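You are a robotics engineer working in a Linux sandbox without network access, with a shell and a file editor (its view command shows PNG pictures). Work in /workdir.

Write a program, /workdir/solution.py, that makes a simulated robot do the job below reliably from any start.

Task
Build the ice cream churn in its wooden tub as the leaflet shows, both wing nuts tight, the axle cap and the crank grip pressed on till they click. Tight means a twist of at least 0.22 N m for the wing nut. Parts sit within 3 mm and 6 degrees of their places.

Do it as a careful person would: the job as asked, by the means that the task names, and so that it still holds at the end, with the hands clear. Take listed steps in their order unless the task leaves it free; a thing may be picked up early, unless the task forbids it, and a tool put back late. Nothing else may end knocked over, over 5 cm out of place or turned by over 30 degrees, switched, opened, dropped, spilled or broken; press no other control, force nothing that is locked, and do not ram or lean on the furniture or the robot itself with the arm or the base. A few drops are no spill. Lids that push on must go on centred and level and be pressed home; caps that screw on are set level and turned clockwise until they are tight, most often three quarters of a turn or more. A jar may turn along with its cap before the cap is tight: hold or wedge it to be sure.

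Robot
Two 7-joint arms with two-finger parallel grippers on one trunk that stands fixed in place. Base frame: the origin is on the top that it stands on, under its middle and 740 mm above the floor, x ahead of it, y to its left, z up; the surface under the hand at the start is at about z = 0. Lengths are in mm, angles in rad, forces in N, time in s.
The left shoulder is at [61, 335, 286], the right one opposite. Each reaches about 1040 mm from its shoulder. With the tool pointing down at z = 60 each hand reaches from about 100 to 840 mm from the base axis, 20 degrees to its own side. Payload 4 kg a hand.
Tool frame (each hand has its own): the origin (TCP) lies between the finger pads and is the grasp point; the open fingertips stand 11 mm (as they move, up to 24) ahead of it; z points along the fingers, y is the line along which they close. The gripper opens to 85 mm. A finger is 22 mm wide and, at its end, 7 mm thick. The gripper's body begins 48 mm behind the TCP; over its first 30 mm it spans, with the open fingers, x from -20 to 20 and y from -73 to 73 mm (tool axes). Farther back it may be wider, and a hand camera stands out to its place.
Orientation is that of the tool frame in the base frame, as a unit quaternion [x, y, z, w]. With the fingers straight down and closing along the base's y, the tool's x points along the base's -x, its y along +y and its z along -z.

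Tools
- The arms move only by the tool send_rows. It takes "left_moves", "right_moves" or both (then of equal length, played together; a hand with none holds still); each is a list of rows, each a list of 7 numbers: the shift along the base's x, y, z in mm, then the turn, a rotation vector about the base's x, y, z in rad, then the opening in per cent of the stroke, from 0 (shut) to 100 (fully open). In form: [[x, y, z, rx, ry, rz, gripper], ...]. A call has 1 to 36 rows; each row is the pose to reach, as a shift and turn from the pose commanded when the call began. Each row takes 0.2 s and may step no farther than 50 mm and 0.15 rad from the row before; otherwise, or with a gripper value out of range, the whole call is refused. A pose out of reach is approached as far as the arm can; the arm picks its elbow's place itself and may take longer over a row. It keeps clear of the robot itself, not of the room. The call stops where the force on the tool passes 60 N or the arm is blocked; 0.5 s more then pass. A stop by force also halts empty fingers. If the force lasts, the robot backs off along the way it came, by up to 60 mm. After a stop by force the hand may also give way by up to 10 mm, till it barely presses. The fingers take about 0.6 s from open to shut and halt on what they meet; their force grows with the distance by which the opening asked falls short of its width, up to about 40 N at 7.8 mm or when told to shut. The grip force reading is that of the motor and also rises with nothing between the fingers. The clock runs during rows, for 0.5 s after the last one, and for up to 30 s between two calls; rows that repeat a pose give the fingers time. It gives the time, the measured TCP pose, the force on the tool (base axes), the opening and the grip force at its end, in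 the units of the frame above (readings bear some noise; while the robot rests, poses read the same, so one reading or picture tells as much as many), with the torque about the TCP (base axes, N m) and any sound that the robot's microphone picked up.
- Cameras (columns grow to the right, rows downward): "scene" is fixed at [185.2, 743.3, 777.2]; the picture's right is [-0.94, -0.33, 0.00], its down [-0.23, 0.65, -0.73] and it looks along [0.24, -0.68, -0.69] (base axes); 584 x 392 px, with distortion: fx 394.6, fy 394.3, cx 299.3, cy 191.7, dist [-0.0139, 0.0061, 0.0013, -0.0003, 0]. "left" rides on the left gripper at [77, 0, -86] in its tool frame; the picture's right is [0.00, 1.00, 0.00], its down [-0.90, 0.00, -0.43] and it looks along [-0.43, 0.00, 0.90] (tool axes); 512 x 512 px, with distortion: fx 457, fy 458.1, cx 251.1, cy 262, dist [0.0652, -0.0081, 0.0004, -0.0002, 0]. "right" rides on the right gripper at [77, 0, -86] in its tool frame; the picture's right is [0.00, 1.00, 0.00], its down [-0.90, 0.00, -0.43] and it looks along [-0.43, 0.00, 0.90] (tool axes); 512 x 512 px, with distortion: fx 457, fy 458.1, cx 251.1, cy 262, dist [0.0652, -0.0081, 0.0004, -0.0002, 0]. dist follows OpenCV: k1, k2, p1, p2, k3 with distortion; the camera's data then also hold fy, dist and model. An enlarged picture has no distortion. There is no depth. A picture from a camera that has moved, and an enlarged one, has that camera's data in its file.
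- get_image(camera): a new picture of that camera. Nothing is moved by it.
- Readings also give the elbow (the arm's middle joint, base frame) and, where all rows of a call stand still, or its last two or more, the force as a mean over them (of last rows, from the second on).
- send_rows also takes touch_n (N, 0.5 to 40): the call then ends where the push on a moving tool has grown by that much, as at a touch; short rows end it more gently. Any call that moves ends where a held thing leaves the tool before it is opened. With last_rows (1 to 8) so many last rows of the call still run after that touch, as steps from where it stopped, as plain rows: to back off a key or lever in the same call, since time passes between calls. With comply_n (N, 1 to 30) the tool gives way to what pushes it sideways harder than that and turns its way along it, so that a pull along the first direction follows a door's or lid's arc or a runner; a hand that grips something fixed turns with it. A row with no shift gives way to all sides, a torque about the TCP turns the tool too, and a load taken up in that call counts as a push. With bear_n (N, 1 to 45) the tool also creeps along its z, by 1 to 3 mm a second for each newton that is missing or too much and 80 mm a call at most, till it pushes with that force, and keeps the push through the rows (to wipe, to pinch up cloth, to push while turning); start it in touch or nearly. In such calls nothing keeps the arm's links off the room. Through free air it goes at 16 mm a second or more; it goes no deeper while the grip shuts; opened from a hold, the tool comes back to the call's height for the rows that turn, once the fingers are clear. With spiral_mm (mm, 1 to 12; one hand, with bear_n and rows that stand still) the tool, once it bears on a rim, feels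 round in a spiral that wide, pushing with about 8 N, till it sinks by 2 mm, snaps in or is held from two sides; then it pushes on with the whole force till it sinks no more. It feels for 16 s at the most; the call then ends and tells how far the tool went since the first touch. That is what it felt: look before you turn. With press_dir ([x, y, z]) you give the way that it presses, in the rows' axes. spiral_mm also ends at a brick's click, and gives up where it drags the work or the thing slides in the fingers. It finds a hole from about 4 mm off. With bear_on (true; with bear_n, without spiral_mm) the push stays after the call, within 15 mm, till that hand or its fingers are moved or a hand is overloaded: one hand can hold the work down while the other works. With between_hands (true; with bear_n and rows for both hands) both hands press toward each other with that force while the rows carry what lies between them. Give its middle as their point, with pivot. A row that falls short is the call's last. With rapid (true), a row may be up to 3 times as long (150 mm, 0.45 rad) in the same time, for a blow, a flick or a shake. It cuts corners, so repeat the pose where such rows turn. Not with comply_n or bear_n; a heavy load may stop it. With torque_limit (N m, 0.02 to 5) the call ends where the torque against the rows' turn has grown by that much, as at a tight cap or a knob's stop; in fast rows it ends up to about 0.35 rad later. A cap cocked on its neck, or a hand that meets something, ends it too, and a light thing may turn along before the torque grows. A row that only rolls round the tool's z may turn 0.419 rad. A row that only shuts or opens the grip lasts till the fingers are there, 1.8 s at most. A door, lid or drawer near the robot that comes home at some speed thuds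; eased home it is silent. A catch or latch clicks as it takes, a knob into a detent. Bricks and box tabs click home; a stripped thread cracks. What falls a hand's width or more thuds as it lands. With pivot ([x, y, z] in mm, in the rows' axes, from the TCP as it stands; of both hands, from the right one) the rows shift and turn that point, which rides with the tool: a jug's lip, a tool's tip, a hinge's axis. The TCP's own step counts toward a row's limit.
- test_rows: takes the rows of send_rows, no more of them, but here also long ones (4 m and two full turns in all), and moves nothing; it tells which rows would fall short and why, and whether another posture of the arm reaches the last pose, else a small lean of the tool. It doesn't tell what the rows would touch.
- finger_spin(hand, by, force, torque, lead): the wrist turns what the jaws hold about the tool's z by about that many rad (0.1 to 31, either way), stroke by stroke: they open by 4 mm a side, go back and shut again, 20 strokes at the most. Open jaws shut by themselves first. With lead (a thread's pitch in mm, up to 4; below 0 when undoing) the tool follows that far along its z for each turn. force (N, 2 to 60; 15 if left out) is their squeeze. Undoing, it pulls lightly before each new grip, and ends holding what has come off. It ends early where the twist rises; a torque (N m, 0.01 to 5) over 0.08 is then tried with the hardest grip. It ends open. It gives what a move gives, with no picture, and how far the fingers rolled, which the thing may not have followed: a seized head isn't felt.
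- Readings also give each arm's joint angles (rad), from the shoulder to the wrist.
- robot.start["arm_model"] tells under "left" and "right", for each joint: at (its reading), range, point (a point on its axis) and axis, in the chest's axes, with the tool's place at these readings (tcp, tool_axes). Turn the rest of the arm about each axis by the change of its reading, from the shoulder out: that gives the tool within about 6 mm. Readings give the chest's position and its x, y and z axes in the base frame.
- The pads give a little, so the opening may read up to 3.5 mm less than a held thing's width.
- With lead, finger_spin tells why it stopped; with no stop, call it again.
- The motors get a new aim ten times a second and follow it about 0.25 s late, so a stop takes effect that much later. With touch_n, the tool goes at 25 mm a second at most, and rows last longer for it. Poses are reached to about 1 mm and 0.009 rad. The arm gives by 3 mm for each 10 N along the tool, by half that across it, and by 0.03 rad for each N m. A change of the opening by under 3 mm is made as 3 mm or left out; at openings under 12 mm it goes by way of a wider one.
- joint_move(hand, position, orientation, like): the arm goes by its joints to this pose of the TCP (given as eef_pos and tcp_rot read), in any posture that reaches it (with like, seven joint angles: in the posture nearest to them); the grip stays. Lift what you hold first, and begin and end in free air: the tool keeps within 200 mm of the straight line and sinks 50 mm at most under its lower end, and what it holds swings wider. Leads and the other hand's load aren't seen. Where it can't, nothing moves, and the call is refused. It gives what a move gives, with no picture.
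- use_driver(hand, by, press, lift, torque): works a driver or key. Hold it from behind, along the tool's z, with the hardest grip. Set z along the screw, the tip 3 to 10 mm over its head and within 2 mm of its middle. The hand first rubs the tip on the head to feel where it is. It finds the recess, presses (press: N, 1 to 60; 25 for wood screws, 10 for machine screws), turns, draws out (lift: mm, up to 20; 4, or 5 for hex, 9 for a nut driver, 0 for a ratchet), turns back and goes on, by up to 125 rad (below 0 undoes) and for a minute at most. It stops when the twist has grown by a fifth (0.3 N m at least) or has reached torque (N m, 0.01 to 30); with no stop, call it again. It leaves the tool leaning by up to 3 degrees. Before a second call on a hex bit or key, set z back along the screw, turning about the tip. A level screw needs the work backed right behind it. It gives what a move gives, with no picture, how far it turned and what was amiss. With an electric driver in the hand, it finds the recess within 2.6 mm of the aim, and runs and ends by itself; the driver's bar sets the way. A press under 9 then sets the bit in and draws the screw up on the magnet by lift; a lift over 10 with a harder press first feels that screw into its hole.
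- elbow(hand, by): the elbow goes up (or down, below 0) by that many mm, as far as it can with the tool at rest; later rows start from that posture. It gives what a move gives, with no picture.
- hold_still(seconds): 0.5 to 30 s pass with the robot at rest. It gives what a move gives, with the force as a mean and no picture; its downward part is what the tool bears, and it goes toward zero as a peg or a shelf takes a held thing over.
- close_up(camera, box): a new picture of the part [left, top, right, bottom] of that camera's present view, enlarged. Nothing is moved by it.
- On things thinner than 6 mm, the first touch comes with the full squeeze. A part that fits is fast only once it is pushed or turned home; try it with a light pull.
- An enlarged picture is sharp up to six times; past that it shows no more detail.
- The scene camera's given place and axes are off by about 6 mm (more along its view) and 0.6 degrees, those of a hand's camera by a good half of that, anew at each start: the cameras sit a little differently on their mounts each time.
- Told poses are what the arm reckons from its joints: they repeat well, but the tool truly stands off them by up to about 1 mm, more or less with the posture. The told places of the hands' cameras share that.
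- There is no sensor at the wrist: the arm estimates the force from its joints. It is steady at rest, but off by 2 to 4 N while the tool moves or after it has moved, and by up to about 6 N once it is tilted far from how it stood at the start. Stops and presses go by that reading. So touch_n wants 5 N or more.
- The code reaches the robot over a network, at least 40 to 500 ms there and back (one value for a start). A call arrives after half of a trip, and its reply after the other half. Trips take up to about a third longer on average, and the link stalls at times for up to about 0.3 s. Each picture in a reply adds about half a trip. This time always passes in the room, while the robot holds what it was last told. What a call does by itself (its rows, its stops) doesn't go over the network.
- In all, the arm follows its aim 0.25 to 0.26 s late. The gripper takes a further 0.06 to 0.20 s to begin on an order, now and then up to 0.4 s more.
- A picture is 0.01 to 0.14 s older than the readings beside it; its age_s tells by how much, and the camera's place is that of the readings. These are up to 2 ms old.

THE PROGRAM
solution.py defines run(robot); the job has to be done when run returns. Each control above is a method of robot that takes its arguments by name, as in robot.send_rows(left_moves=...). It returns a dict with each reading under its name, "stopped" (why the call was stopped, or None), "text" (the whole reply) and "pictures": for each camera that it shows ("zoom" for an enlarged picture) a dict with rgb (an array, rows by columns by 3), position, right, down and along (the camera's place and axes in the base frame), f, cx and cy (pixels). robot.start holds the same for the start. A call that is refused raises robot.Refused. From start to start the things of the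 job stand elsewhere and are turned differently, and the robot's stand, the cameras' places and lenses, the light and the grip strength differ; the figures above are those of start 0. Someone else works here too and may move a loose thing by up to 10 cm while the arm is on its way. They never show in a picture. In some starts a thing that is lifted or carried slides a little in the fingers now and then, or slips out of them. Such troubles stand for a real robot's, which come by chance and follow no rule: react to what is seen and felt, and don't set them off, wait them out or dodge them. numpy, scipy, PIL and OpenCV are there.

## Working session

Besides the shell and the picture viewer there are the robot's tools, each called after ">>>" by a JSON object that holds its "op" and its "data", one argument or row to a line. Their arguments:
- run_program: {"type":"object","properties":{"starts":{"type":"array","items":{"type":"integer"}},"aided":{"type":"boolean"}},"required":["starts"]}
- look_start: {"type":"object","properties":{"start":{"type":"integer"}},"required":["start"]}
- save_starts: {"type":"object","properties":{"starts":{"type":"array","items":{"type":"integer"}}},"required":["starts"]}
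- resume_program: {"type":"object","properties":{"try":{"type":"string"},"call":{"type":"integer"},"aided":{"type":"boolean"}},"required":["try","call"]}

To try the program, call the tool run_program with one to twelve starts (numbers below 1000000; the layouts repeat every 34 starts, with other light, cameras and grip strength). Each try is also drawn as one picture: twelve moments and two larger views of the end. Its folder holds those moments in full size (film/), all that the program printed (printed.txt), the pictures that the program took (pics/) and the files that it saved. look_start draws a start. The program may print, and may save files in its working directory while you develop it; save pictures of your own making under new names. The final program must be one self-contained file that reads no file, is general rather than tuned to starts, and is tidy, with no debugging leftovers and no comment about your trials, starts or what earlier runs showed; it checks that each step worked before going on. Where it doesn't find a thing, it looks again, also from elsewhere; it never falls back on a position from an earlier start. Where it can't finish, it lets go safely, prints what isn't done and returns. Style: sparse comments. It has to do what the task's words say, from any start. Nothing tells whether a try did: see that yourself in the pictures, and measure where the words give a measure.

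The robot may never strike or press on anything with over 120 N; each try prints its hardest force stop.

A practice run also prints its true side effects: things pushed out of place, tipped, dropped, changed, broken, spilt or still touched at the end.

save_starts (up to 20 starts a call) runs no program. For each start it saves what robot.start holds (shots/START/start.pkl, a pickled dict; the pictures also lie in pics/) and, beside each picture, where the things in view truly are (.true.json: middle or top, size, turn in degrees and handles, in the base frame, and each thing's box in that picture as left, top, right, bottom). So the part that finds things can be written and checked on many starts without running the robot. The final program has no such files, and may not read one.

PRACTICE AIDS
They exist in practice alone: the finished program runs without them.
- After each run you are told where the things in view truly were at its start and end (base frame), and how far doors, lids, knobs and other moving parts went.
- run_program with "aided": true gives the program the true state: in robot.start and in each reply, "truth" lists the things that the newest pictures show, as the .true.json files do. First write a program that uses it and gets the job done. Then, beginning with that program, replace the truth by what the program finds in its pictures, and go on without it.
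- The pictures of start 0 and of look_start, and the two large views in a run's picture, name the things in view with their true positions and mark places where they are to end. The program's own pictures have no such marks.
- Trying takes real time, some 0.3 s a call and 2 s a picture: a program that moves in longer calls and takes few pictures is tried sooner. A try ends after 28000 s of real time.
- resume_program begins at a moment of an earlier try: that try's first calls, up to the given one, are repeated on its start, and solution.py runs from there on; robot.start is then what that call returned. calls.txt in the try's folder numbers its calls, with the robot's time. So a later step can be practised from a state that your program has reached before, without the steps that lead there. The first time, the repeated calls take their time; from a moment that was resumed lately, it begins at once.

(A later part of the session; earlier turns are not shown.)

```bash
cd /workdir; ls dev; wc -l dev/p*.py; cat dev/p9_job.py
```

```text
build.sh
c1.py
c2.py
c3.py
d_aid.py
d_data.py
d_drop.py
d_fit.py
d_fm.py
d_log.py
d_pic.py
d_rec.py
d_sift.py
d_slip.py
d_state.py
drops.sh
e1.py
e2.py
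e3.py
e4.py
e5.py
e6.py
ed.py
fake.py
layout.py
m.py
mount0.pkl
mount0b.pkl
p1_base.py
p2_shape.py
p3_parts.py
p4_view.py
p5_arm.py
p6_rig.py
p7_plan.py
p8_scout.py
p9_job.py
picof.py
pr.sh
ref_mounts.pkl
resume.py
s1.py
sc.py
stats.py
t.py
t2.py
t3.py
t4.py
t5.py
t6.py
u.py
x0.py
x1.py
   154 dev/p1_base.py
   172 dev/p2_shape.py
   227 dev/p3_parts.py
   429 dev/p4_view.py
    55 dev/p5_arm.py
   313 dev/p6_rig.py
   276 dev/p7_plan.py
   274 dev/p8_scout.py
   621 dev/p9_job.py
     8 dev/picof.py
  2529 total

# ---------------------------------------------------------------- the job

PECKS = [(0, 0), (0, 0)] + [(1, k * PI / 2) for k in (0, 2, 1, 3)]
PECKS += [(1.7, k * PI / 4) for k in (1, 5, 3, 7, 0, 4, 2, 6)]
MESHING = [(0.6, 0), (1.4, 0)] + [(1.4, side * a) for a in (0.04, 0.08, 0.12, 0.16) for side in (1, -1)]
PITCH = 1.25
STUD_REACH = 690
PUSH_FITS = (CAP, GRIP)
ROCKING = (-0.38, 0.16, -0.08, 0.025)


class Job:
    def __init__(self, robot):
        self.rig = Rig(robot)
        self.scout, self.planner = Scout(self.rig), Planner(self.rig)
        self.tub, self.cranked = self.scout.tub, False

    def built(self, kind):
        return next((t for t in self.rig.things if t.kind is kind and t.seat is not None), None)

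    # ---- taking and leaving parts

    def approach(self, part, plan):
        """Brings the open fingers round a part, which is measured twice on the way."""
        rig, hand, kind = self.rig, plan.hand, part.kind
        self.scout.calibrate(hand)
        part.T, grasp, opening = plan.start, plan.skew @ plan.grasp, plan.width + plan.extra
        self.planner.shunned.append(part.T @ grasp)
        if opening < rig.width(hand):
            rig.set_fingers(hand, opening)
        rig.opening[hand] = opening
        tool = part.T @ grasp
        others, points, near = rig.scenery(part), apply(part.T, part.shape.sparse), tool @ shift(z=-45)
        looks = [tool @ shift(-x, 0, -z) for z in (110, 85, 60) for x in (45, 20, 0)] + [tool @ shift(-80, 0, -110)]
        looks.sort(key=lambda T: -min(rig.camera_at(hand, T).sees(points, others).mean(), 0.5))
        rig.travel(hand, next((T for T in looks if rig.can_pass(hand, [T, near], 4)), near))
        first = rig.view(hand, part.surroundings(14))
        score, T = locate(first, kind, part.T, part.middle, 12, others, sweep=0.8)
        if score < 0.55 * kind.clarity * min(1, 0.1 + 1.5 * first.sees(points, others).mean()):
            raise Missed(f"the {part.name} is not where it was")
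        part.T = relabel(kind, T, part.T)
        if not self.planner.stance(hand, [part], part.T @ grasp, opening, 40, 15, plan.slack):
            raise Trouble(f"the {part.name} needs another grasp")
        rig.glide(hand, part.T @ grasp @ shift(z=-42))
        rig.check_move(hand)
        second = rig.view(hand, part.surroundings(8))
        T = refine([first, second], part.shape, part.T, (5, 5, 1, 0, 0, 0.1), 2.0, others)
        in_view = len(second.edges_of(part.shape, T, others)) > 25
        if in_view and second.score(part.shape, T, others) < 0.35 * kind.clarity:
            raise Missed(f"the {part.name} is not where it was")
        part.T = shift(z=part.T[2, 3] - T[2, 3]) @ T
        rig.glide(hand, part.T @ grasp, pace=6, touch_n=12)
        if rig.now["stopped"]:
            raise Missed(f"the fingers met something at the {part.name}")
        if norm((rig.tool(hand) - part.T @ grasp)[:3, 3]) > 2 + plan.slack:
            raise Trouble(f"the hand fell short of the {part.name}")

    def pick(self, part, plan):
        rig, hand = self.rig, plan.hand
        self.approach(part, plan)
        hold = inv(rig.tool(hand)) @ part.T @ plan.skew
        hold[1, 3] = inv(plan.grasp)[1, 3]
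        # A fallen part may flip between fingers that shut at full speed.
        for opening in plan.width + np.array([6.5, 3, -0.5, -4]) if lean_of(part.T) > 0.1 and plan.width > 15 else ():
            rig.set_fingers(hand, opening)
        rig.set_fingers(hand, 0)
        if not max(1.5, plan.width - 6) < rig.width(hand) < plan.width + 2 + plan.slack:
            raise Missed(f"the fingers missed the {part.name}")
        rig.held, rig.hold, rig.squeezed = part, hold, rig.width(hand)
        self.planner.shunned.pop()
        rig.lift_clear(hand)
        self.measure_hold()

    def measure_hold(self):
        """Measures how the held part sits in the fingers, where it may have slid or swung."""
        rig, part = self.rig, self.rig.held
        points = apply(rig.load, part.shape.sparse)
        view = rig.view(rig.hand, np.r_[points - 6, points + 6])
        frame = rig.tool(rig.hand) @ shift(z=finger_tip(rig.width(rig.hand)) - 4)
        score, T = fit_hold(view, part.shape, rig.load, frame)
        swung = norm(rotvec(T @ inv(rig.load))) > 0.2
        if score < (0.45 if swung else 0.3) * part.kind.clarity:
            raise Unclear(f"it is not clear how the {part.name} sits in the fingers")
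        rig.hold = inv(rig.tool(rig.hand)) @ T

    def lower(self, T, pace):
        """Lowers the held part to T unless it meets something, and tells how far above T it is."""
        rig = self.rig
        rig.glide(rig.hand, T @ inv(rig.hold), pace=pace, touch_n=7)
        return rig.load[2, 3] - T[2, 3]

    def release(self):
        rig = self.rig
        rig.held.T, rig.held = rig.load, None
        self.back_off()

    def back_off(self):
        rig, hand = self.rig, self.rig.hand
        rig.set_fingers(hand, max(rig.opening[hand], min(rig.width(hand) + LOOSE, STROKE)))
        rig.glide(hand, rig.tool(hand) @ shift(z=-24), pace=10)

    def put_down(self, goals):
        """Leaves the held part on the table in one of these poses, the first if it can."""
        rig, hand, part = self.rig, self.rig.hand, self.rig.held
        costs = [(stance[0] + (T is not goals[0]), T) for T in goals if (stance := self.planner.leaving(T))]
        if not costs:
            raise Trouble(f"there is no place for the {part.name}")
        goal = min(costs, key=lambda option: option[0])[1]
        rig.travel(hand, shift(z=30) @ goal @ inv(rig.hold))
        with contextlib.suppress(Unclear):
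            self.measure_hold()
        if self.lower(shift(z=6) @ goal, 5) < 15:
            self.lower(shift(z=-2) @ goal, 1.5)
        if rig.load[2, 3] > goal[2, 3] + 6 and len(self.planner.taken) < 4:
            self.planner.taken.append(goal[:2, 3])
            raise Trouble(f"something is under the {part.name}")
        self.release()
        part.T = goal
        rig.lift_clear(hand)
        if lean_of(goal) > 0.01 or part.last_seen is not None:
            part.forget()

    def set_aside(self):
        """Leaves the held part anywhere: upright if that can be done, else as it hangs."""
        rig, part = self.rig, self.rig.held
        rig.lift_clear(rig.hand)
        spots = self.planner.spots(part)
        hanging = part.shape.grounded(pose(rot=rig.load[:3, :3]))
        for rest in (np.eye(4), hanging):
            goals = [T for spot in spots for T in self.planner.placings(part, spot, rest, 2 * PI)]
            if any(map(self.planner.leaving, goals)):
                break
        self.put_down(goals)

    def shove(self, part):
        """Pushes a part out of a place where the fingers can't take it."""
        rig, (hand, start, end) = self.rig, self.planner.to_shove(part)
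        rig.set_fingers(hand, 0)
        rig.travel(hand, start @ shift(z=-45))
        rig.glide(hand, start, pace=6, touch_n=12)
        if not rig.now["stopped"]:
            rig.glide(hand, end, pace=5, touch_n=9)
            part.T = pose(0.8 * (rig.tool(hand) - start)[:3, 3] * (1, 1, 0)) @ part.T
        self.recover()

    def swivel(self, can):
        """Drags a lying can round under the open fingertips, as it would roll away from a push."""
        rig, (hand, tool, drag, angle) = self.rig, self.planner.to_swivel(can)
        rig.travel(hand, tool @ shift(z=-45))
        rig.set_fingers(hand, ASTRIDE)
        rig.glide(hand, tool @ shift(z=6), pace=2, touch_n=7)
        hold = inv(rig.tool(hand)) @ can.T
        rig.set_fingers(hand, ASTRIDE - 8)
        rig.glide(hand, pose(drag) @ rig.tool(hand), pace=5, touch_n=20)
        if not rig.now["stopped"]:
            rig.roll(hand, angle, 0.1, torque_limit=1.5)
        can.T = rig.tool(hand) @ hold
        self.recover()

    # ---- putting parts in

    def seat_by(self, step, mouth):
        """Where a part belongs, going by one of its mouths."""
        hosts = mouth.host, next((m.host for m in step.mouths if m.keyed), TUB)
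        seat, keyed = (host.T @ inv(host.seat) @ step.seat for host in map(self.built, hosts))
        return seat @ turn(Z * yaw_of(inv(seat) @ keyed))

    def entry(self, step, mouth, spin, rise=0.0):
        """The pose of a part as it comes to a mouth, or some way before that."""
        return self.seat_by(step, mouth) @ shift(z=mouth.entry - step.seat[2, 3] + rise) @ spin

    def feature(self, step, mouth):
        """The host of a mouth, the mouth's middle, and the piece of the host that shows where it is."""
        host = self.built(mouth.host)
        middle = apply(inv(host.seat), (*step.seat[:2, 3], mouth.height))
        return host, apply(host.T, middle), host.shape.near(middle, mouth.size or 130)

    def lookout(self, step, spin):
        """A tool pose near the seat from which the mouth shows past the held part, and its height over the mouth."""
        rig, hand, first = self.rig, self.rig.hand, step.mouths[0]
        host, _, piece = self.feature(step, next((m for m in step.mouths if m.size), first))
        points = apply(host.T, piece.edges[::len(piece.edges) // 40 + 1, :3])
        best = -np.inf, None, None
        for rise, x, y in itertools.product((22, 12, 35, 55, 85, 120, 150), (55, 30, 0, -40), (0, 45, -45)):
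            over = self.entry(step, first, spin, rise) @ inv(rig.hold)
            look = over @ shift(-x, y)
            merit = -0.002 * (2 * abs(rise - 22) + abs(x - 55) + abs(y))
            if merit + 1 > best[0]:
                blockers = [(rig.held.shape, look @ rig.hold), *rig.scenery(host)]
                merit += rig.camera_at(hand, look).sees(points, blockers).mean()
                if merit > best[0] and rig.can_pass(hand, [look, over], 6):
                    best = merit, look, rise
        if best[1] is None:
            raise Trouble("there is no room over the seat")
        return best[1:]

    def track_churn(self):
        """Brings the churn's pose up to date from where the hand is."""
        if not self.scout.track(self.rig.view(self.rig.hand), 0.35, 0.01 if self.built(BRIDGE) else 0.001):
            raise Trouble("the tub is not where it was")

    def aim(self, step, spin):
        """Brings the held part over its seat, and measures on the way where the mouths are."""
        rig, hand = self.rig, self.rig.hand
        look, rise = self.lookout(step, spin)
        rig.travel(hand, look)
        self.measure_hold()
        self.track_churn()
        for mouth in step.mouths:
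            if mouth.size:
                host, middle, piece = self.feature(step, mouth)
                view = rig.view(hand, middle + (mouth.size + 5) * np.r_[np.eye(3), -np.eye(3)])
                yaws = np.linspace(-0.8, 0.7, 16) if mouth.keyed or mouth.host is PADDLE else [0]
                score, T = pinpoint(view, piece, host.T, middle, yaws, rig.in_sight(host))
                doubt = (apply(T @ inv(host.T), middle) - middle) / 2 * (mouth.host in (BRIDGE, LARGE_GEAR))
                if score > 0.25:
                    host.T = pose(-doubt) @ T
        rig.glide(hand, self.entry(step, step.mouths[0], spin, rise) @ inv(rig.hold))
        rig.check_move(hand)
        self.measure_hold()

    def enter(self, step, mouth, spin):
        """Lowers the held part into a mouth; where it meets the rim, it tries again a little aside."""
        rig, hand = self.rig, self.rig.hand
        entry = self.entry(step, mouth, spin)
        if rig.load[2, 3] > entry[2, 3] + 7 and not any(self.lower(entry @ shift(z=4), 5) < 2.5 for _ in range(3)):
            raise Trouble("something is in the way")
        if mouth.play:
            asides = [pose(mouth.play * r * way(yaw_of(rig.tool(hand)) + a)) for r, a in PECKS]
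        else:
            outward = self.built(BRIDGE).T[:3, 0]
            asides = [pose(out * outward) @ about(entry[:3, 3], Z * a) for out, a in MESHING]
        if rig.held.kind is BUSH and mouth.host is BRIDGE:
            twist = about(entry[:3, 3], Z * 0.7 * np.sign(rig.joints(hand)[6] * rig.arms[hand].signs[6]))
            asides[2:] = [aside @ twist for aside in asides[:10]]
        for k, aside in enumerate(asides):
            if k:
                rig.glide(hand, aside @ entry @ shift(z=3) @ inv(rig.hold), pace=2)
            if self.lower(aside @ entry @ shift(z=-4.5), 1.5) < 2:
                return
        raise Trouble(f"the {rig.held.name} does not go in")

    def settle(self, step):
        """Lowers the held part the rest of the way, easing it to and fro if it sticks."""
        rig = self.rig
        _, _, axis, at = self.seat_by(step, step.mouths[-1])[:3].T
        seat = pose(axis * (at[2] - rig.load[2, 3])) @ rig.load
        short = 5.0 if step.kind in PUSH_FITS else 2.5
        for k, (r, a) in enumerate(PECKS[:6]):
            if k:
                rig.glide(rig.hand, shift(z=2) @ rig.tool(rig.hand))
            twist = turn(Z * 0.15 * (k % 2) * (step.kind.period == 0))
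            if self.lower(shift(z=-1.5) @ pose(0.7 * r * way(a)) @ seat @ twist, 3) < 1.5 + short:
                return
        if rig.load[2, 3] > at[2] + short + 3:
            raise Trouble(f"the {rig.held.name} does not go home")

    def line_up(self, step, spin):
        """Centres the held part on the bridge and turns it, with what is geared to it, into line."""
        rig, bridge = self.rig, self.built(BRIDGE)
        seat = bridge.T @ inv(bridge.seat) @ step.seat @ spin
        aside = np.clip((seat - rig.load)[:2, 3], -1.5, 1.5)
        turned = about(rig.load[:3, 3], Z * yaw_of(inv(rig.load) @ seat))
        rig.glide(rig.hand, shift(*aside, 0.8) @ turned @ rig.tool(rig.hand))

    def insert(self, step, spin):
        rig = self.rig
        for tries_left in (2, 1, 0):
            try:
                self.aim(step, spin)
                rig.heard = ""
                for mouth in step.mouths:
                    self.enter(step, mouth, spin)
                if step.kind is NUT:
                    return self.start_thread()
                self.settle(step)
                if step.kind in (SMALL_GEAR, LARGE_GEAR, CRANK):
                    self.line_up(step, spin)
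                return
            except Trouble as trouble:
                if not (tries_left and rig.held):
                    raise
                report(trouble)
< truncated lines 350-366 >
...PUSH_FITS
        if norm(miss[:2, 3]) > 4 or miss[2, 3] > (9 if pushed else 4) or lean_of(miss) > 0.1:
            raise Trouble(f"the {part.name} does not sit right")
        part.seat = step.seat
        part.T = relabel(part.kind, seat @ flat(*miss[:2, 3] * pushed, yaw_of(miss)), self.tub.T @ step.seat) @ sag

    # ---- wing nuts

    def stroke_start(self, at, hold):
        """The heading of a nut from which the wrist best makes a clockwise half turn."""
        def strain(yaw):
            arm = self.rig.arms[self.rig.hand]
            ends = [arm.solve(pose(at) @ turn(Z * (yaw - a)) @ inv(hold)) for a in (0, PI / 2, PI)]
            return np.inf if any(q is None for q in ends) else max(abs(q[6]) for q in ends)

        return min(np.arange(0, 2 * PI, 0.1), key=strain)

    def start_thread(self):
        """Sets the held nut on its stud, gives it half a turn and tries it with a light pull."""
        rig, hand = self.rig, self.rig.hand
        self.lower(shift(z=-3) @ rig.load, 1)
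        rig.roll(hand, -PI, 0.16, -PITCH / 2, torque_limit=0.6)
        before, height = rig.push(hand), rig.load[2, 3]
        rig.glide(hand, shift(z=4) @ rig.tool(hand), pace=0.8, touch_n=7)
        if not rig.now["stopped"] and before - rig.push(hand) < 5:
            raise Trouble("the wing nut did not take the thread")
        rig.glide(hand, shift(z=height - rig.load[2, 3]) @ rig.tool(hand))

    def feels_tight(self, slack):
        """Turns on in small steps, and tells whether the twist comes to about twice what is asked."""
        rig, twists = self.rig, []
        while len(twists) < 10:
            twists.append(rig.twist(rig.hand) - slack)
            recent = np.mean(twists[-3:])
            if twists[-1] > 0.75 or (len(twists) >= 3 and recent > 0.48):
                return True
            if len(twists) >= 4 and recent < 0.15:
                break
            rig.roll(rig.hand, -0.1, 0.06)
        return False

    def tighten(self, nut):
        """Runs a nut down by half turns. The fingers hold its hub, and their edges drive its wings."""
        rig, hand, down = self.rig, self.rig.hand, nut.seat[2, 3]
        grasp = grasp_of(NUT.holds[0], np.eye(4), 0, 0)
        start, idle = self.stroke_start(nut.T[:3, 3], inv(grasp)), []
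        rig.set_fingers(hand, 48)
        if norm(rig.tool(hand)[:3, 3] - apply(nut.T, grasp[:3, 3])) > 10:
            rig.travel(hand, flat(*nut.T[:2, 3], start, nut.T[2, 3] + 24) @ grasp)
        for _ in range(22):
            rig.roll(hand, wrap(start - yaw_of(rig.tool(hand) @ inv(grasp)) - 2.1) + 2.1, 0.4)
            idle.append(rig.twist(hand))
            if self.measure(nut) < 0.4 * NUT.clarity:
                nut.seat = None
                raise Lost("the wing nut is not on its stud")
            early = wrap(yaw_of(nut.T) - start + 1.1, PI) - 1.1
            nut.T = flat(*nut.T[:2, 3], start + early, max(nut.T[2, 3], down))
            rig.glide(hand, nut.T @ grasp, pace=5, touch_n=12)
            rig.set_fingers(hand, 0)
            hold = inv(rig.tool(hand)) @ nut.T
            rig.roll(hand, -PI - early, 0.16, -PITCH / 2, torque_limit=0.5)
            resists = rig.now["stopped"] or rig.twist(hand) - np.median(idle) > 0.3
            tight = resists and nut.T[2, 3] < down + 2.5 and self.feels_tight(np.median(idle))
            nut.T = rig.tool(hand) @ hold
            rig.set_fingers(hand, 48)
            if tight:
                return self.back_off()
        raise Trouble("the wing nut does not come tight")

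    # ---- push fits

    def hover(self, part, places, yaws=np.arange(24) * PI / 12, along=()):
        """Takes open fingers to just over a built-in part that is to go through these places, and gives the grasp."""
        hand, grasp = self.planner.steady(part, places, yaws, along)
        self.scout.calibrate(hand)
        self.rig.set_fingers(hand, part.kind.holds[0].width + WIDE)
        self.rig.travel(hand, pose(places[0]) @ grasp @ shift(z=-30))
        self.track_churn()
        return grasp

    def press(self, part):
        """Presses a part on with the shut fingertips, harder and harder till it clicks."""
        rig, hand, axis = self.rig, self.rig.hand, part.T[:3, 2]
        if rig.clicked:
            return
        tool = pose(apply(part.T, Z * part.shape.box[1, 2]), rig.tool(hand)[:3, :3]) @ shift(z=-finger_tip(0))
        rig.glide(hand, pose(14 * axis) @ tool)
        rig.set_fingers(hand, 0)
        idle, depth = rig.push(hand), 0.0
        rig.glide(hand, pose(-3 * axis) @ tool, pace=2, touch_n=7)
        while not rig.clicked and rig.push(hand) - idle < 49 and depth < 30 and rig.tool(hand)[2, 3] > tool[2, 3] - 7:
            rig.rows(hand, np.outer((-1, -2), (*axis, 0, 0, 0)))
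            depth += 2
        rig.rows(hand, np.outer(np.linspace(0, depth + 12, 6)[1:], (*axis, 0, 0, 0)))
        if not rig.clicked:
            raise Trouble(f"the {part.name} did not click")

    def crank_stroke(self, angles):
        """Pushes the grip through these angles round the axle. It is stiff on its pin, so the fingers stay loose."""
        rig, crank, grip = self.rig, self.built(CRANK), self.built(GRIP)

        def places():
            return np.array([apply(about(crank.T[:3, 3], Z * a) @ crank.T, (62, 0, 7)) for a in angles])

        middle = yaw_of(crank.T) + (min(angles) + max(angles)) / 2
        grasp = self.hover(grip, places()[::3], (middle, middle + PI), [crank])
        self.measure_crank()
        rig.glide(rig.hand, pose(places()[0]) @ grasp, pace=5, touch_n=12)
        rig.check_move(rig.hand)
        rig.set_fingers(rig.hand, GRIP.holds[0].width + 3)
        rig.rows(rig.hand, np.c_[places() - places()[0], 0 * places()], touch_n=12)
        reached = apply(rig.tool(rig.hand) @ inv(grasp), (0, 0, 0))
        crank.T = flat(*crank.T[:2, 3], heading(reached - crank.T[:3, 3]), crank.T[2, 3])
        self.back_off()
        self.measure_crank()

    def measure_crank(self):
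        crank = self.built(CRANK)
        if self.measure(crank, np.linspace(-0.45, 0.45, 31)) < 0.4 * CRANK.clarity:
            raise Trouble("the crank is not where it should be")
        self.built(GRIP).T = crank.T @ shift(62, 0, 7)

    def crank_forward(self):
        """Turns the crank clockwise till it points outward, and rocks it there to even out the play in the gears."""
        crank, bridge = self.built(CRANK), self.built(BRIDGE)
        crank.T = crank.T @ inv(SAG)
        for _ in range(10):
            angle = wrap(yaw_of(crank.T) - yaw_of(bridge.T) - 2) + 2
            if abs(angle) < 0.04:
                self.cranked = True
                return
            stops = [0, -0.9] if angle > 0.9 else [0, *np.subtract(ROCKING, angle)]
            legs = [np.linspace(a, b, int(abs(b - a) / 0.1) + 2) for a, b in zip(stops, stops[1:])]
            try:
                self.crank_stroke(np.concatenate(legs))
            except Trouble as trouble:
                report(trouble)
                self.recover()
                self.scout.measure_tub()
        raise Trouble("the crank does not turn")

    # ---- the whole

    def stud_offset(self):
        """The way from the farther stud to the base of the arm that would screw its nut on."""
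        bases = [self.rig.arms[hand].root[:3, 3] for hand in self.planner.screwing_hands()]
        studs = apply(self.tub.T, [step.seat[:3, 3] for step in STEPS if step.kind is NUT])
        return max((min(((base - stud) * (1, 1, 0) for base in bases), key=norm) for stud in studs), key=norm)

    def draw_tub(self, offset):
        """Slides the tub by its rim, no farther than it takes to bring both studs within reach."""
        rig, tub = self.rig, self.tub
        length = min(norm(offset) - STUD_REACH + 12, 40)
        hands = rig.hand, other(rig.hand)
        ways = itertools.product((0, 0.3, -0.3, 0.6, -0.6), (0, 0.25, -0.25, 0.5, -0.5), hands, (0, PI))
        for aside, along, hand, flip in ways:
            pull = pose(length * way(heading(offset) + aside))
            angle = heading(offset) + aside + along - yaw_of(tub.T)
            grasp = grasp_of(Pinch(89 * way(angle) + 104 * Z, angle, 8, 8), tub.T, flip, 0)
            room = rig.clearance(hand, raised(apply(pull @ tub.T, tub.shape.skin[::7]), 0), [tub], -200)
            stances = [self.planner.stance(hand, [], tub.T @ grasp, 24, 45, 30),
                       self.planner.stance(hand, [tub], pull @ tub.T @ grasp, 24, 24, 30)]
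            if room > 3 and all(stances):
                break
        else:
            raise Trouble("the tub is too far away")
        self.scout.calibrate(hand)
        rig.travel(hand, tub.T @ grasp @ shift(z=-110))
        rig.set_fingers(hand, 24)
        rig.glide(hand, tub.T @ grasp, pace=6, touch_n=12)
        if not rig.now["stopped"]:
            rig.set_fingers(hand, 0)
            rig.glide(hand, pull @ rig.tool(hand), pace=3, touch_n=30)
            tub.T = pull @ tub.T
        self.recover()
        self.scout.measure_tub()

    def advance(self, part, step):
        """Makes the next move with a part that is not yet in its seat."""
        rig, seat = self.rig, self.seat_by(step, step.mouths[0])
        plan = self.planner.to_seat(part, part.T, step, seat)
        if plan is None:
            if plan := self.planner.to_stop(part, step, seat):
                self.pick(part, plan)
                return self.put_down(plan.goals)
            (self.swivel if part.kind is CAN else self.shove)(part)
            return part.forget()
        spin = inv(seat) @ plan.goals[0]
        self.pick(part, plan)
        if part.kind is NUT:
            spin = turn(Z * (self.stroke_start(seat[:3, 3], rig.hold) - yaw_of(seat)))
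        self.insert(step, spin)
        if part.kind is NUT:
            part.T, part.seat, rig.held = rig.load, step.seat, None
        else:
            self.release()
            self.inspect(part, step)

    def recover(self):
        """Gets the hand empty and into free air."""
        if self.rig.held:
            self.set_aside()
        else:
            self.back_off()
            self.rig.lift_clear(self.rig.hand)

    def choose(self, step):
        """The part for a step: the one that sits in its seat, or else the handiest of its kind."""
        parts = [part for part in self.scout.parts if part.kind is step.kind]
        if seated := [part for part in parts if part.seat is step.seat]:
            return seated[0]
        loose, seat = [part for part in parts if part.seat is None], self.seat_by(step, step.mouths[0])
        return min(loose, key=lambda part: self.planner.to_seat(part, part.T, step, seat) is None)

    def guesses(self, step):
        """Poses in which a part may have come to rest in its seat or on the way down to it."""
        seat, period = self.seat_by(step, step.mouths[0]), step.kind.period
        rises = sorted({0, 3, 6, *(mouth.entry - step.seat[2, 3] for mouth in step.mouths)})
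        return [seat @ flat(0, 0, yaw, rise) for rise in rises for yaw in np.arange(0, period or 0.1, PI / 24)]

    def fasten(self, part):
        if part.kind is NUT and not part.fast:
            self.tighten(part)
        elif part.kind in PUSH_FITS and not part.fast:
            self.press(part)
        part.fast = True

    def review(self, part):
        """Looks the churn over, and checks that a part that fits in two ways is the right way round."""
        self.rig.lift_clear(self.rig.hand)
        overview, others = self.scout.overview(), self.rig.scenery(part)
        if part.kind in (PADDLE, BRIDGE):
            poses = [refine(overview.views, part.shape, T, (2, 2, 0, 0, 0, 0.1), 3.0, others)
                     for T in (part.T, part.T @ part.kind.guises[0])]
            right, wrong = (np.divide(*evidence(overview.views, part.shape, T, others)) for T in poses)
            if wrong > right + 0.08:
                part.T, part.seat, part.fast = poses[1], None, False
                raise Trouble(f"the {part.name} is the wrong way round")
        self.scout.memory = overview

    def build(self, step):
        """Does one step of the leaflet, and tries again where it fails."""
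        part, trouble = self.choose(step), None
        for _ in range(16):
            try:
                if trouble:
                    self.recover()
                    trouble = None
                if part.T is None:
                    self.scout.find_again(part, self.guesses(step))
                if part.seat is None:
                    self.advance(part, step)
                elif part.kind in PUSH_FITS and not part.fast:
                    self.hover(part, [part.T[:3, 3]])
                    self.inspect(part, step)
                    self.rig.heard = ""
                if part.seat is not None:
                    self.fasten(part)
                    return self.review(part)
            except Trouble as error:
                report(trouble := error)
                if isinstance(error, Lost):
                    part.forget()
                if isinstance(error, (Missed, Stuck)):
                    part.mirages.append(part.last_seen)
                part.searches += isinstance(error, (NotFound, Stuck))
                if part.searches > 2:
                    break
        raise Trouble(f"the {part.name} could not be built in")

    def complete(self, steps):
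        """Works through some steps and turns the crank; a cap that pops off its catch then is pressed again."""
        for step in steps:
            self.build(step)
        self.rig.heard = ""
        self.crank_forward()
        if "pop" in self.rig.heard:
            self.built(CAP).fast = False
            self.build(STEPS[-1])

    def left_to_do(self):
        left = [f"the {part.name}" for part in self.scout.parts if not part.fast]
        return left if self.cranked else [*left, "turning the crank outward"]

    def prepare(self):
        self.scout.survey()
        self.planner.ground = Delaunay([thing.middle[:2] for thing in self.scout.parts])
        for _ in range(2):
            if norm(self.stud_offset()) > STUD_REACH:
                self.draw_tub(self.stud_offset())
        self.scout.memory = self.scout.overview()

    def let_go(self):
        """Lowers what is still held onto whatever is under it."""
        if self.rig.held:
            self.lower(shift(z=-300) @ self.rig.load, 9)
            self.release()

    def stand_back(self):
        for action in (self.recover, self.let_go, lambda: self.rig.fold(self.rig.hand)):
            try:
                action()
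            except Trouble as trouble:
                report(trouble)


def report(trouble):
    print(f"Trouble: {trouble}.")


def run(robot):
    job = Job(robot)
    try:
        job.prepare()
        job.complete(STEPS)
    except Trouble as trouble:
        report(trouble)
    finally:
        job.stand_back()
    left = job.left_to_do()
    print(f"Not done: {', '.join(left)}." if left else "The churn is built.")
```

```bash
cd /workdir; sed -n 296,325p dev/p9_job.py; cat dev/p1_base.py | sed -n 1,70p; cat dev/p3_parts.py
```

```text
        """Checks that a part that was let go sits in its seat, and counts it as built in."""
        seat, sag = self.seat_by(step, step.mouths[-1]), SAG if part.kind is CRANK else np.eye(4)
        part.T, part.seat = part.T @ sag, None
        if self.measure(part) < 0.3 * part.kind.clarity:
            raise Lost(f"the {part.name} is not in its seat")
        miss, pushed = inv(seat) @ part.T @ inv(sag), part.kind in PUSH_FITS
        if norm(miss[:2, 3]) > 4 or miss[2, 3] > (9 if pushed else 4) or lean_of(miss) > 0.1:
            raise Trouble(f"the {part.name} does not sit right")
        part.seat = step.seat
        part.T = relabel(part.kind, seat @ flat(*miss[:2, 3] * pushed, yaw_of(miss)), self.tub.T @ step.seat) @ sag

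    # ---- wing nuts

    def stroke_start(self, at, hold):
        """The heading of a nut from which the wrist best makes a clockwise half turn."""
        def strain(yaw):
            arm = self.rig.arms[self.rig.hand]
            ends = [arm.solve(pose(at) @ turn(Z * (yaw - a)) @ inv(hold)) for a in (0, PI / 2, PI)]
            return np.inf if any(q is None for q in ends) else max(abs(q[6]) for q in ends)

        return min(np.arange(0, 2 * PI, 0.1), key=strain)

    def start_thread(self):
        """Sets the held nut on its stud, gives it half a turn and tries it with a light pull."""
        rig, hand = self.rig, self.rig.hand
        self.lower(shift(z=-3) @ rig.load, 1)
        rig.roll(hand, -PI, 0.16, -PITCH / 2, torque_limit=0.6)
        before, height = rig.push(hand), rig.load[2, 3]
        rig.glide(hand, shift(z=4) @ rig.tool(hand), pace=0.8, touch_n=7)
        if not rig.now["stopped"] and before - rig.push(hand) < 5:
"""Builds the ice cream churn in its tub, in the order of the leaflet.

Lengths are in mm and angles in rad; poses are 4 x 4 matrices.
"""
import collections
import contextlib
import copy
import functools
import itertools

import cv2
import numpy as np
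from numpy.linalg import inv
from scipy.ndimage import gaussian_filter, median_filter
from scipy.spatial import ConvexHull, Delaunay, cKDTree
from scipy.spatial.distance import cdist
from scipy.spatial.transform import Rotation

PI = np.pi
X, Y, Z = np.eye(3)
HANDS = ("left", "right")


class Trouble(Exception):
    """A step did not work out."""


class Refused(Trouble):
    """The robot would not make a move."""


class Unclear(Trouble):
    """A picture does not show how a part sits in the fingers."""


class Lost(Trouble):
    """A part has to be found again."""


class NotFound(Trouble):
    """A part shows nowhere."""


class Missed(Lost):
    """A part is not where it seemed to be."""


class Stuck(Lost):
    """No grasp can take a part from where it seems to be."""


# ---------------------------------------------------------------- geometry

def unit(v):
    v = np.asarray(v, float)
    return v / np.maximum(np.linalg.norm(v, axis=-1, keepdims=True), 1e-12)


def norm(v):
    return float(np.linalg.norm(v))


def wrap(angle, period=2 * PI):
    return (angle + period / 2) % period - period / 2


def pose(at=(0, 0, 0), rot=None):
    T = np.eye(4)
    T[:3, 3] = at
    if rot is not None:

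def cogs(teeth, root, tip, phase=0.0):
    tooth = np.array([(root, -2.0), (tip - 2.7, -2.0), (tip, -0.8), (tip, 0.8), (tip - 2.7, 2.0), (root, 2.0)])
    return np.concatenate([tooth @ turn(Z * 2 * PI * (k + phase) / teeth)[:2, :2].T for k in range(teeth)])


def rounded(width, depth, r):
    middles = rectangle(width - 2 * r, depth - 2 * r)
    return np.concatenate([circle(r, m, (k - 1) * PI / 2, k * PI / 2)[::12] for k, m in enumerate(middles)])


def make_block():
    s = Shape(2.5).prism(rounded(48, 22, 2.5), 0, 124, faces="b")
    s.outline(rounded(47.4, 21.4, 2.5), 123.3, between=[(0, 1), (-1, 0)])
    for p in rectangle(46.8, 20.8):
        s.line((*p, 3), (*p, 122))
    return s.lathe([(0, 125), (7, 125), (7, 130.3), (6.3, 131), (0, 131)], rings=(2,))


def make_can():
    return Shape(3.0).lathe([(0, 0), (46, 0), (46, 128), (44.6, 128), (44.6, 4), (0, 4)], rings=(1, 2, 3, 4))


def make_paddle():
    s = Shape(2.0).prism(rectangle(7, 7), 161, 171, faces="tv")
    s.lathe([(0, 10), (5, 10), (5, 161), (0, 161)], rings=(2,))
    s.prism(rectangle(80, 6), 0, 7).prism(rectangle(5, 80), 0, 6)
    for side in (turn(Z * 0), turn(Z * PI)):
        s.prism(rectangle(5, 5, (37.5, 0)), 7, 104, faces="tv", frame=side)
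        for z in (30, 62, 94):
            s.prism(rectangle(14.5, 2.2), 5, 35, faces="v", frame=side @ shift(z=z) @ turn(X * 0.62) @ turn(Y * PI / 2))
    return s


def make_cover():
    profile = [(41, 0), (44, 0), (44, 6), (49, 6), (49, 9), (14, 9), (14, 21), (6.1, 21), (6.1, 6), (41, 6)]
    return Shape(2.0).lathe(profile, rings=(3, 4, 5, 6, 7), walls=(5,))


def make_bridge():
    half = np.r_[circle(20, (48, 0), 0.927, PI - 0.927)[::8], circle(22, (0, 0), 0.814, PI - 0.814)[::6]]
    back = (half * (1, -1))[::-1]
    ring = np.r_[circle(16, (112, 0), -PI / 2, PI / 2)[::2], half, circle(16, (-112, 0), PI / 2, 1.5 * PI)[::2], back]
    s = Shape(2.5).prism(ring, 0, 10, [circle(4.6, (112, 0)), circle(4.6, (-112, 0)), circle(8.3)])
    s.skin[:, 1] = s.skin[:, 1].clip(-17, 17)
    s.lathe([(0, 10), (11, 10), (11, 18), (0, 18)], rings=(2,), at=(48, 0))
    return s.lathe([(0, 18), (5, 18), (5, 50), (4, 51), (0, 51)], rings=(2, 3), at=(48, 0))


def make_nut():
    s = Shape(1.0).lathe([(4.2, 0), (8, 0), (8, 10.8), (4.2, 10.8)], rings=(0, 1, 2, 3))
    wing = np.array([(7, 2), (17, 8), (19, 18), (13, 18), (7, 10)], float)
    for side in (0, PI):
        s.prism(wing, -2, 2, faces="tbv", frame=turn(Z * side) @ turn(X * PI / 2))
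    return s


def make_bush():
    return Shape(1.0).lathe([(5.4, 0), (7.8, 0), (7.8, 10), (12.5, 10), (12.5, 18), (5.4, 18)], rings=(0, 1, 3, 4, 5))


def make_small_gear():
    return Shape(1.2).prism(cogs(12, 14.2, 20.5), 0, 10, [rectangle(7.8, 7.8)])


def make_large_gear():
    s = Shape(1.5).prism(cogs(20, 26.2, 32.5, 0.5), 0, 10, [circle(5.6)])
    s.lathe([(5.6, 10), (15, 10), (15, 14), (5.6, 14)], rings=(2,))
    return s.prism(rectangle(18, 18), 14, 22, [circle(5.6)], "tv")


def make_crank():
    ring = np.r_[circle(10, (62, 0), -1.44, 1.44)[::2], circle(18, (0, 0), 1.44, 2 * PI - 1.44)[::2]]
    s = Shape(1.5).prism(ring, 0, 8, [rectangle(19.1, 19.1)])
    return s.lathe([(0, 8), (4, 8), (4, 29), (3, 30), (0, 30)], rings=(3,), at=(62, 0))


def make_cap():
    profile = [(5, 0), (11, 0), (11, 12.5), (9, 15), (3, 16), (0, 16), (0, 12), (5, 12)]
    return Shape(1.0).lathe(profile, rings=(1,), soft=(2, 3))


def make_grip():
    profile = [(4.3, 0), (10.5, 0), (9.5, 10), (13.5, 29), (13.2, 32), (9, 39), (0, 40), (0, 22), (4.3, 22)]
    return Shape(1.2).lathe(profile, rings=(0, 1), soft=(3, 4, 5))


def make_tub():
    s = Shape(2.5)
    s.lathe([(0, 0), (90, 0), (94, 114), (84.2, 114), (82, 12), (0, 12)], rings=(2, 3), walls=())
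    s.lathe([(51.3, 12), (51.3, 22.9), (48, 22.9), (47, 20.7), (47, 12)], rings=(1, 3), walls=())
    for side in (1, -1):
        at = (0, 65.8 * side)
        s.prism(rectangle(56.7, 29.3, at), 12, 75.2, [rectangle(50.2, 23.9, at)], "t")
        at = (112 * side, 0)
        s.prism(rectangle(32, 26, (108 * side, 0)), 108, 120, faces="")
        s.lathe([(0, 120), (9, 120), (9, 159.2), (8, 160), (0, 160)], rings=(2,), at=at)
        s.lathe([(0, 160), (4, 160), (4, 178.5), (3, 180.2), (0, 180.2)], rings=(3,), at=at, walls=(1,))
    return s


def make_leaflet():
    board = shift(0, -97, 11) @ turn(X * PI / 3)
    s = Shape(8.0).prism(rectangle(420, 297, (0, 148.5)), -6, 0, faces="t", frame=board)
    return s.prism(rectangle(420, 193), 0, 4, faces="")


def make_finger():
    profile = np.array([(0, 0), (0, -70), (28, -70), (26, -45), (12, -20), (8, 0)], float)
    return Shape(4.0).prism(profile, -12, 12, faces="", frame=pose(rot=np.c_[Y, Z, X]))


def make_pads():
    """The edges of the wide open finger pads, in the tool's frame."""
    s = Shape(1.5)
    ends = np.array([[(-11.5, 43.15, -25.5), (-11.5, 43.15, 6.5)], [(-8, 42.35, 9.85), (8, 42.35, 9.85)],
                     [(11, 44.35, -25.5), (11, 44.35, 6.5)], [(11.6, 44.6, -26.95), (11.6, 49.6, -26.95)]])
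    for a, b in (*ends, *ends * (1, -1, 1)):
        s.line(a, b)
    return s


class Kind:
    """A sort of part.

    period: the turn that maps it onto itself, 0 if it is round; guise: a turn that nearly does.
    clarity: how well its edges show in a close picture.
    blob: the width and the height of its patch in a picture from above.
    tones: its colour against the table, each with how far it may stray; fallen: the same on its side, if that differs.
    holds: pinches that can build it in; spare: pinches that can only move it about.
    """

    def __init__(self, name, shape, period, clarity, blob, tones, holds=(), spare=(), guise=None, fallen=None):
        self.name, self.shape, self.period, self.clarity, self.blob = name, shape, period, clarity, blob
        self.tones, self.fallen, self.holds, self.spare = tones, fallen, list(holds), list(spare)
        self.turns = [turn(Z * a) for a in np.arange(0, 6.28, period or PI / 12)]
        self.guises = [turn(Z * a) for a in np.arange(guise, period - 0.01, guise)] if guise else []

    def rests(self):
        """The ways in which the part can lie on the table, upright first."""
        rests = [np.eye(4)]
        for down in [Z, *directions(200)]:
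            T = self.shape.settled(turn(swing(down + 1e-6 * X, -Z)))
            if all(angle_between(T[2, :3], (known @ S)[2, :3]) > 0.2 for known in rests for S in self.turns):
                rests.append(T)
        return rests


# The middle of a pinch, the heading of its closing line, the width there, how far the fingertips go past it,
# the slope of the closing line, how far the tool may tilt about it, and whether the pads meet thin edges.
Pinch = collections.namedtuple("Pinch", "middle heading width depth slope steepest thin", defaults=[0.0, PI, False])


def all_round(middle, width, depth, count=8):
    return [Pinch(middle, k * PI / count, width, depth) for k in range(count)]


def across_block(z):
    return [Pinch((0, 0, z), PI / 2, 22, 9), Pinch((0, 0, z), 0, 48, 9)]


GREY = dict(red=(0.01, 0.06), blue=(-0.02, 0.07))
RED = dict(red=(0.85, 0.25), blue=(-0.05, 0.15))
STEEL = dict(busy=(1, 0.4))
TUB = Kind("tub", make_tub(), PI, 0.75, (170, 70), dict(bright=(-0.6, 0.5), red=(0.19, 0.08), blue=(-0.23, 0.1)))
LEAFLET = Kind("leaflet", make_leaflet(), 2 * PI, 0.85, (300, 130), {})
BLOCK = Kind("freezer block", make_block(), PI, 0.75, (45, 85), dict(red=(-0.5, 0.2), blue=(0.3, 0.13)),
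             holds=across_block(116), spare=[pinch for z in (85, 25, 100, 70, 55, 40) for pinch in across_block(z)])
CAN = Kind("cream can", make_can(), 0, 0.58, (90, 110), dict(bright=(-0.8, 0.45)), fallen=dict(shiny=(0.8, 0.45)),
           holds=[Pinch((44.6, 0, 116), 0, 4, 12, steepest=0.6)])
PADDLE = Kind("paddle", make_paddle(), PI, 0.55, (70, 60), STEEL, holds=all_round((0, 0, 148), 10, 13, 4),
              spare=all_round((0, 0, 125), 10, 9), guise=PI / 2)
COVER = Kind("cover", make_cover(), 0, 0.52, (95, 9), dict(bright=(0.03, 0.25), red=(-0.1, 0.04), blue=(0.03, 0.04)),
             holds=[Pinch((0, 0, 16), 0, 28, 5.2)],
             spare=[Pinch((0, 0, 24), 0, 28, 8.5), Pinch((42.5, 0, -4), 0, 3, 5)])
BRIDGE = Kind("bridge", make_bridge(), 2 * PI, 0.82, (130, 10), RED, holds=[Pinch((0, 0, 5), PI / 2, 34, 3.0)],
              spare=all_round((48, 0, 38), 10, 12) + [Pinch((x, 0, 5), PI / 2, 34, 6) for x in (-85, 85)]
              + [Pinch((-24, 0, 5), PI / 2, 10, 6, PI / 2)], guise=PI)
NUT = Kind("wing nut", make_nut(), PI, 0.5, (22, 9), STEEL, holds=[Pinch((0, 0, 6), PI / 2 - 0.3, 16, 3.5)],
           spare=[Pinch((0, 0, 6), PI / 2 + k * 0.3, 16, 3.5) for k in (1, 0)]
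           + [Pinch((0, 0, 15), a, 38 - 4 * abs(a), 9, thin=True) for a in (0, 0.1, -0.1, 0.2, -0.2, 0.3, -0.3)])
BUSH = Kind("bush", make_bush(), 0, 0.75, (25, 15), dict(red=(0.22, 0.12), blue=(-0.7, 0.3)),
            holds=[Pinch((0, 0, 14), 0, 25, 2.5)])
SMALL_GEAR = Kind("small gear", make_small_gear(), PI / 2, 0.55, (38, 9), dict(red=(0.21, 0.1), blue=(-0.9, 0.3)),
                  holds=[Pinch((0, 0, 5), k * PI / 12, 40, 3.3) for k in (1, 3, 5)], guise=PI / 6)
LARGE_GEAR = Kind("large gear", make_large_gear(), PI / 2, 0.55, (60, 11),
                  dict(bright=(0.35, 0.4), blue=(-0.08, 0.12), busy=(1, 0.5)), holds=[Pinch((0, 0, 18), 0, 18, 2.8)],
                  spare=all_round((0, 0, 5), 64, 3.3, 10)[:5], guise=PI / 10)
CRANK = Kind("crank", make_crank(), 2 * PI, 0.82, (55, 8), RED, holds=[Pinch((0, 0, 4), PI / 2, 36, 2.4)],
             spare=all_round((62, 0, 21), 8, 9) + [Pinch((28, 0, 4), PI / 2, 8, 5, PI / 2)])
CAP = Kind("axle cap", make_cap(), 0, 0.7, (22, 12), dict(bright=(-0.95, 0.3)), holds=[Pinch((0, 0, 9), 0, 22, 5)])
GRIP = Kind("crank grip", make_grip(), 0, 0.78, (30, 14), dict(red=(0.19, 0.07), blue=(-0.33, 0.09)),
            holds=[Pinch((0, 0, 29), 0, 27, 9)])
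FINGER, PADS = make_finger(), make_pads()


class Thing:
    """One part: its pose if that is known, its seat in the tub once it is built in, and where it was seen in error."""

    def __init__(self, kind):
        self.kind, self.shape, self.name = kind, kind.shape, kind.name
        self.T = self.seat = self.last_seen = None
        self.fast, self.mirages, self.searches = False, [], 0

    @property
    def middle(self):
        return apply(self.T, self.shape.middle)

    def place(self, T):
        """Notes where the part was seen; the small gear is the same either way up."""
        self.T = T @ about((0, 0, 5), X * PI) if self.kind is SMALL_GEAR and T[2, 2] < 0 else T

    def forget(self):
        self.last_seen, self.T = self.T, None

    def credit(self, T):
        """A little if the part last rested so or was searched for in vain, a debit where it was seen so in error."""
        def rests_like(known):
            return known is not None and any(angle_between(T[2, :3], (known @ S)[2, :3]) < 0.3 for S in self.kind.turns)

        errors = sum(rests_like(M) and norm(apply(T - M, self.shape.middle)) < 15 for M in self.mirages)
        return self.kind.clarity * (0.06 * rests_like(self.last_seen) + 0.08 * self.searches - 0.1 * min(errors, 3))

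    def surroundings(self, margin):
        points = apply(self.T, self.shape.sparse)
        return np.concatenate([points + margin * way(a) for a in np.arange(4) * PI / 2])
```

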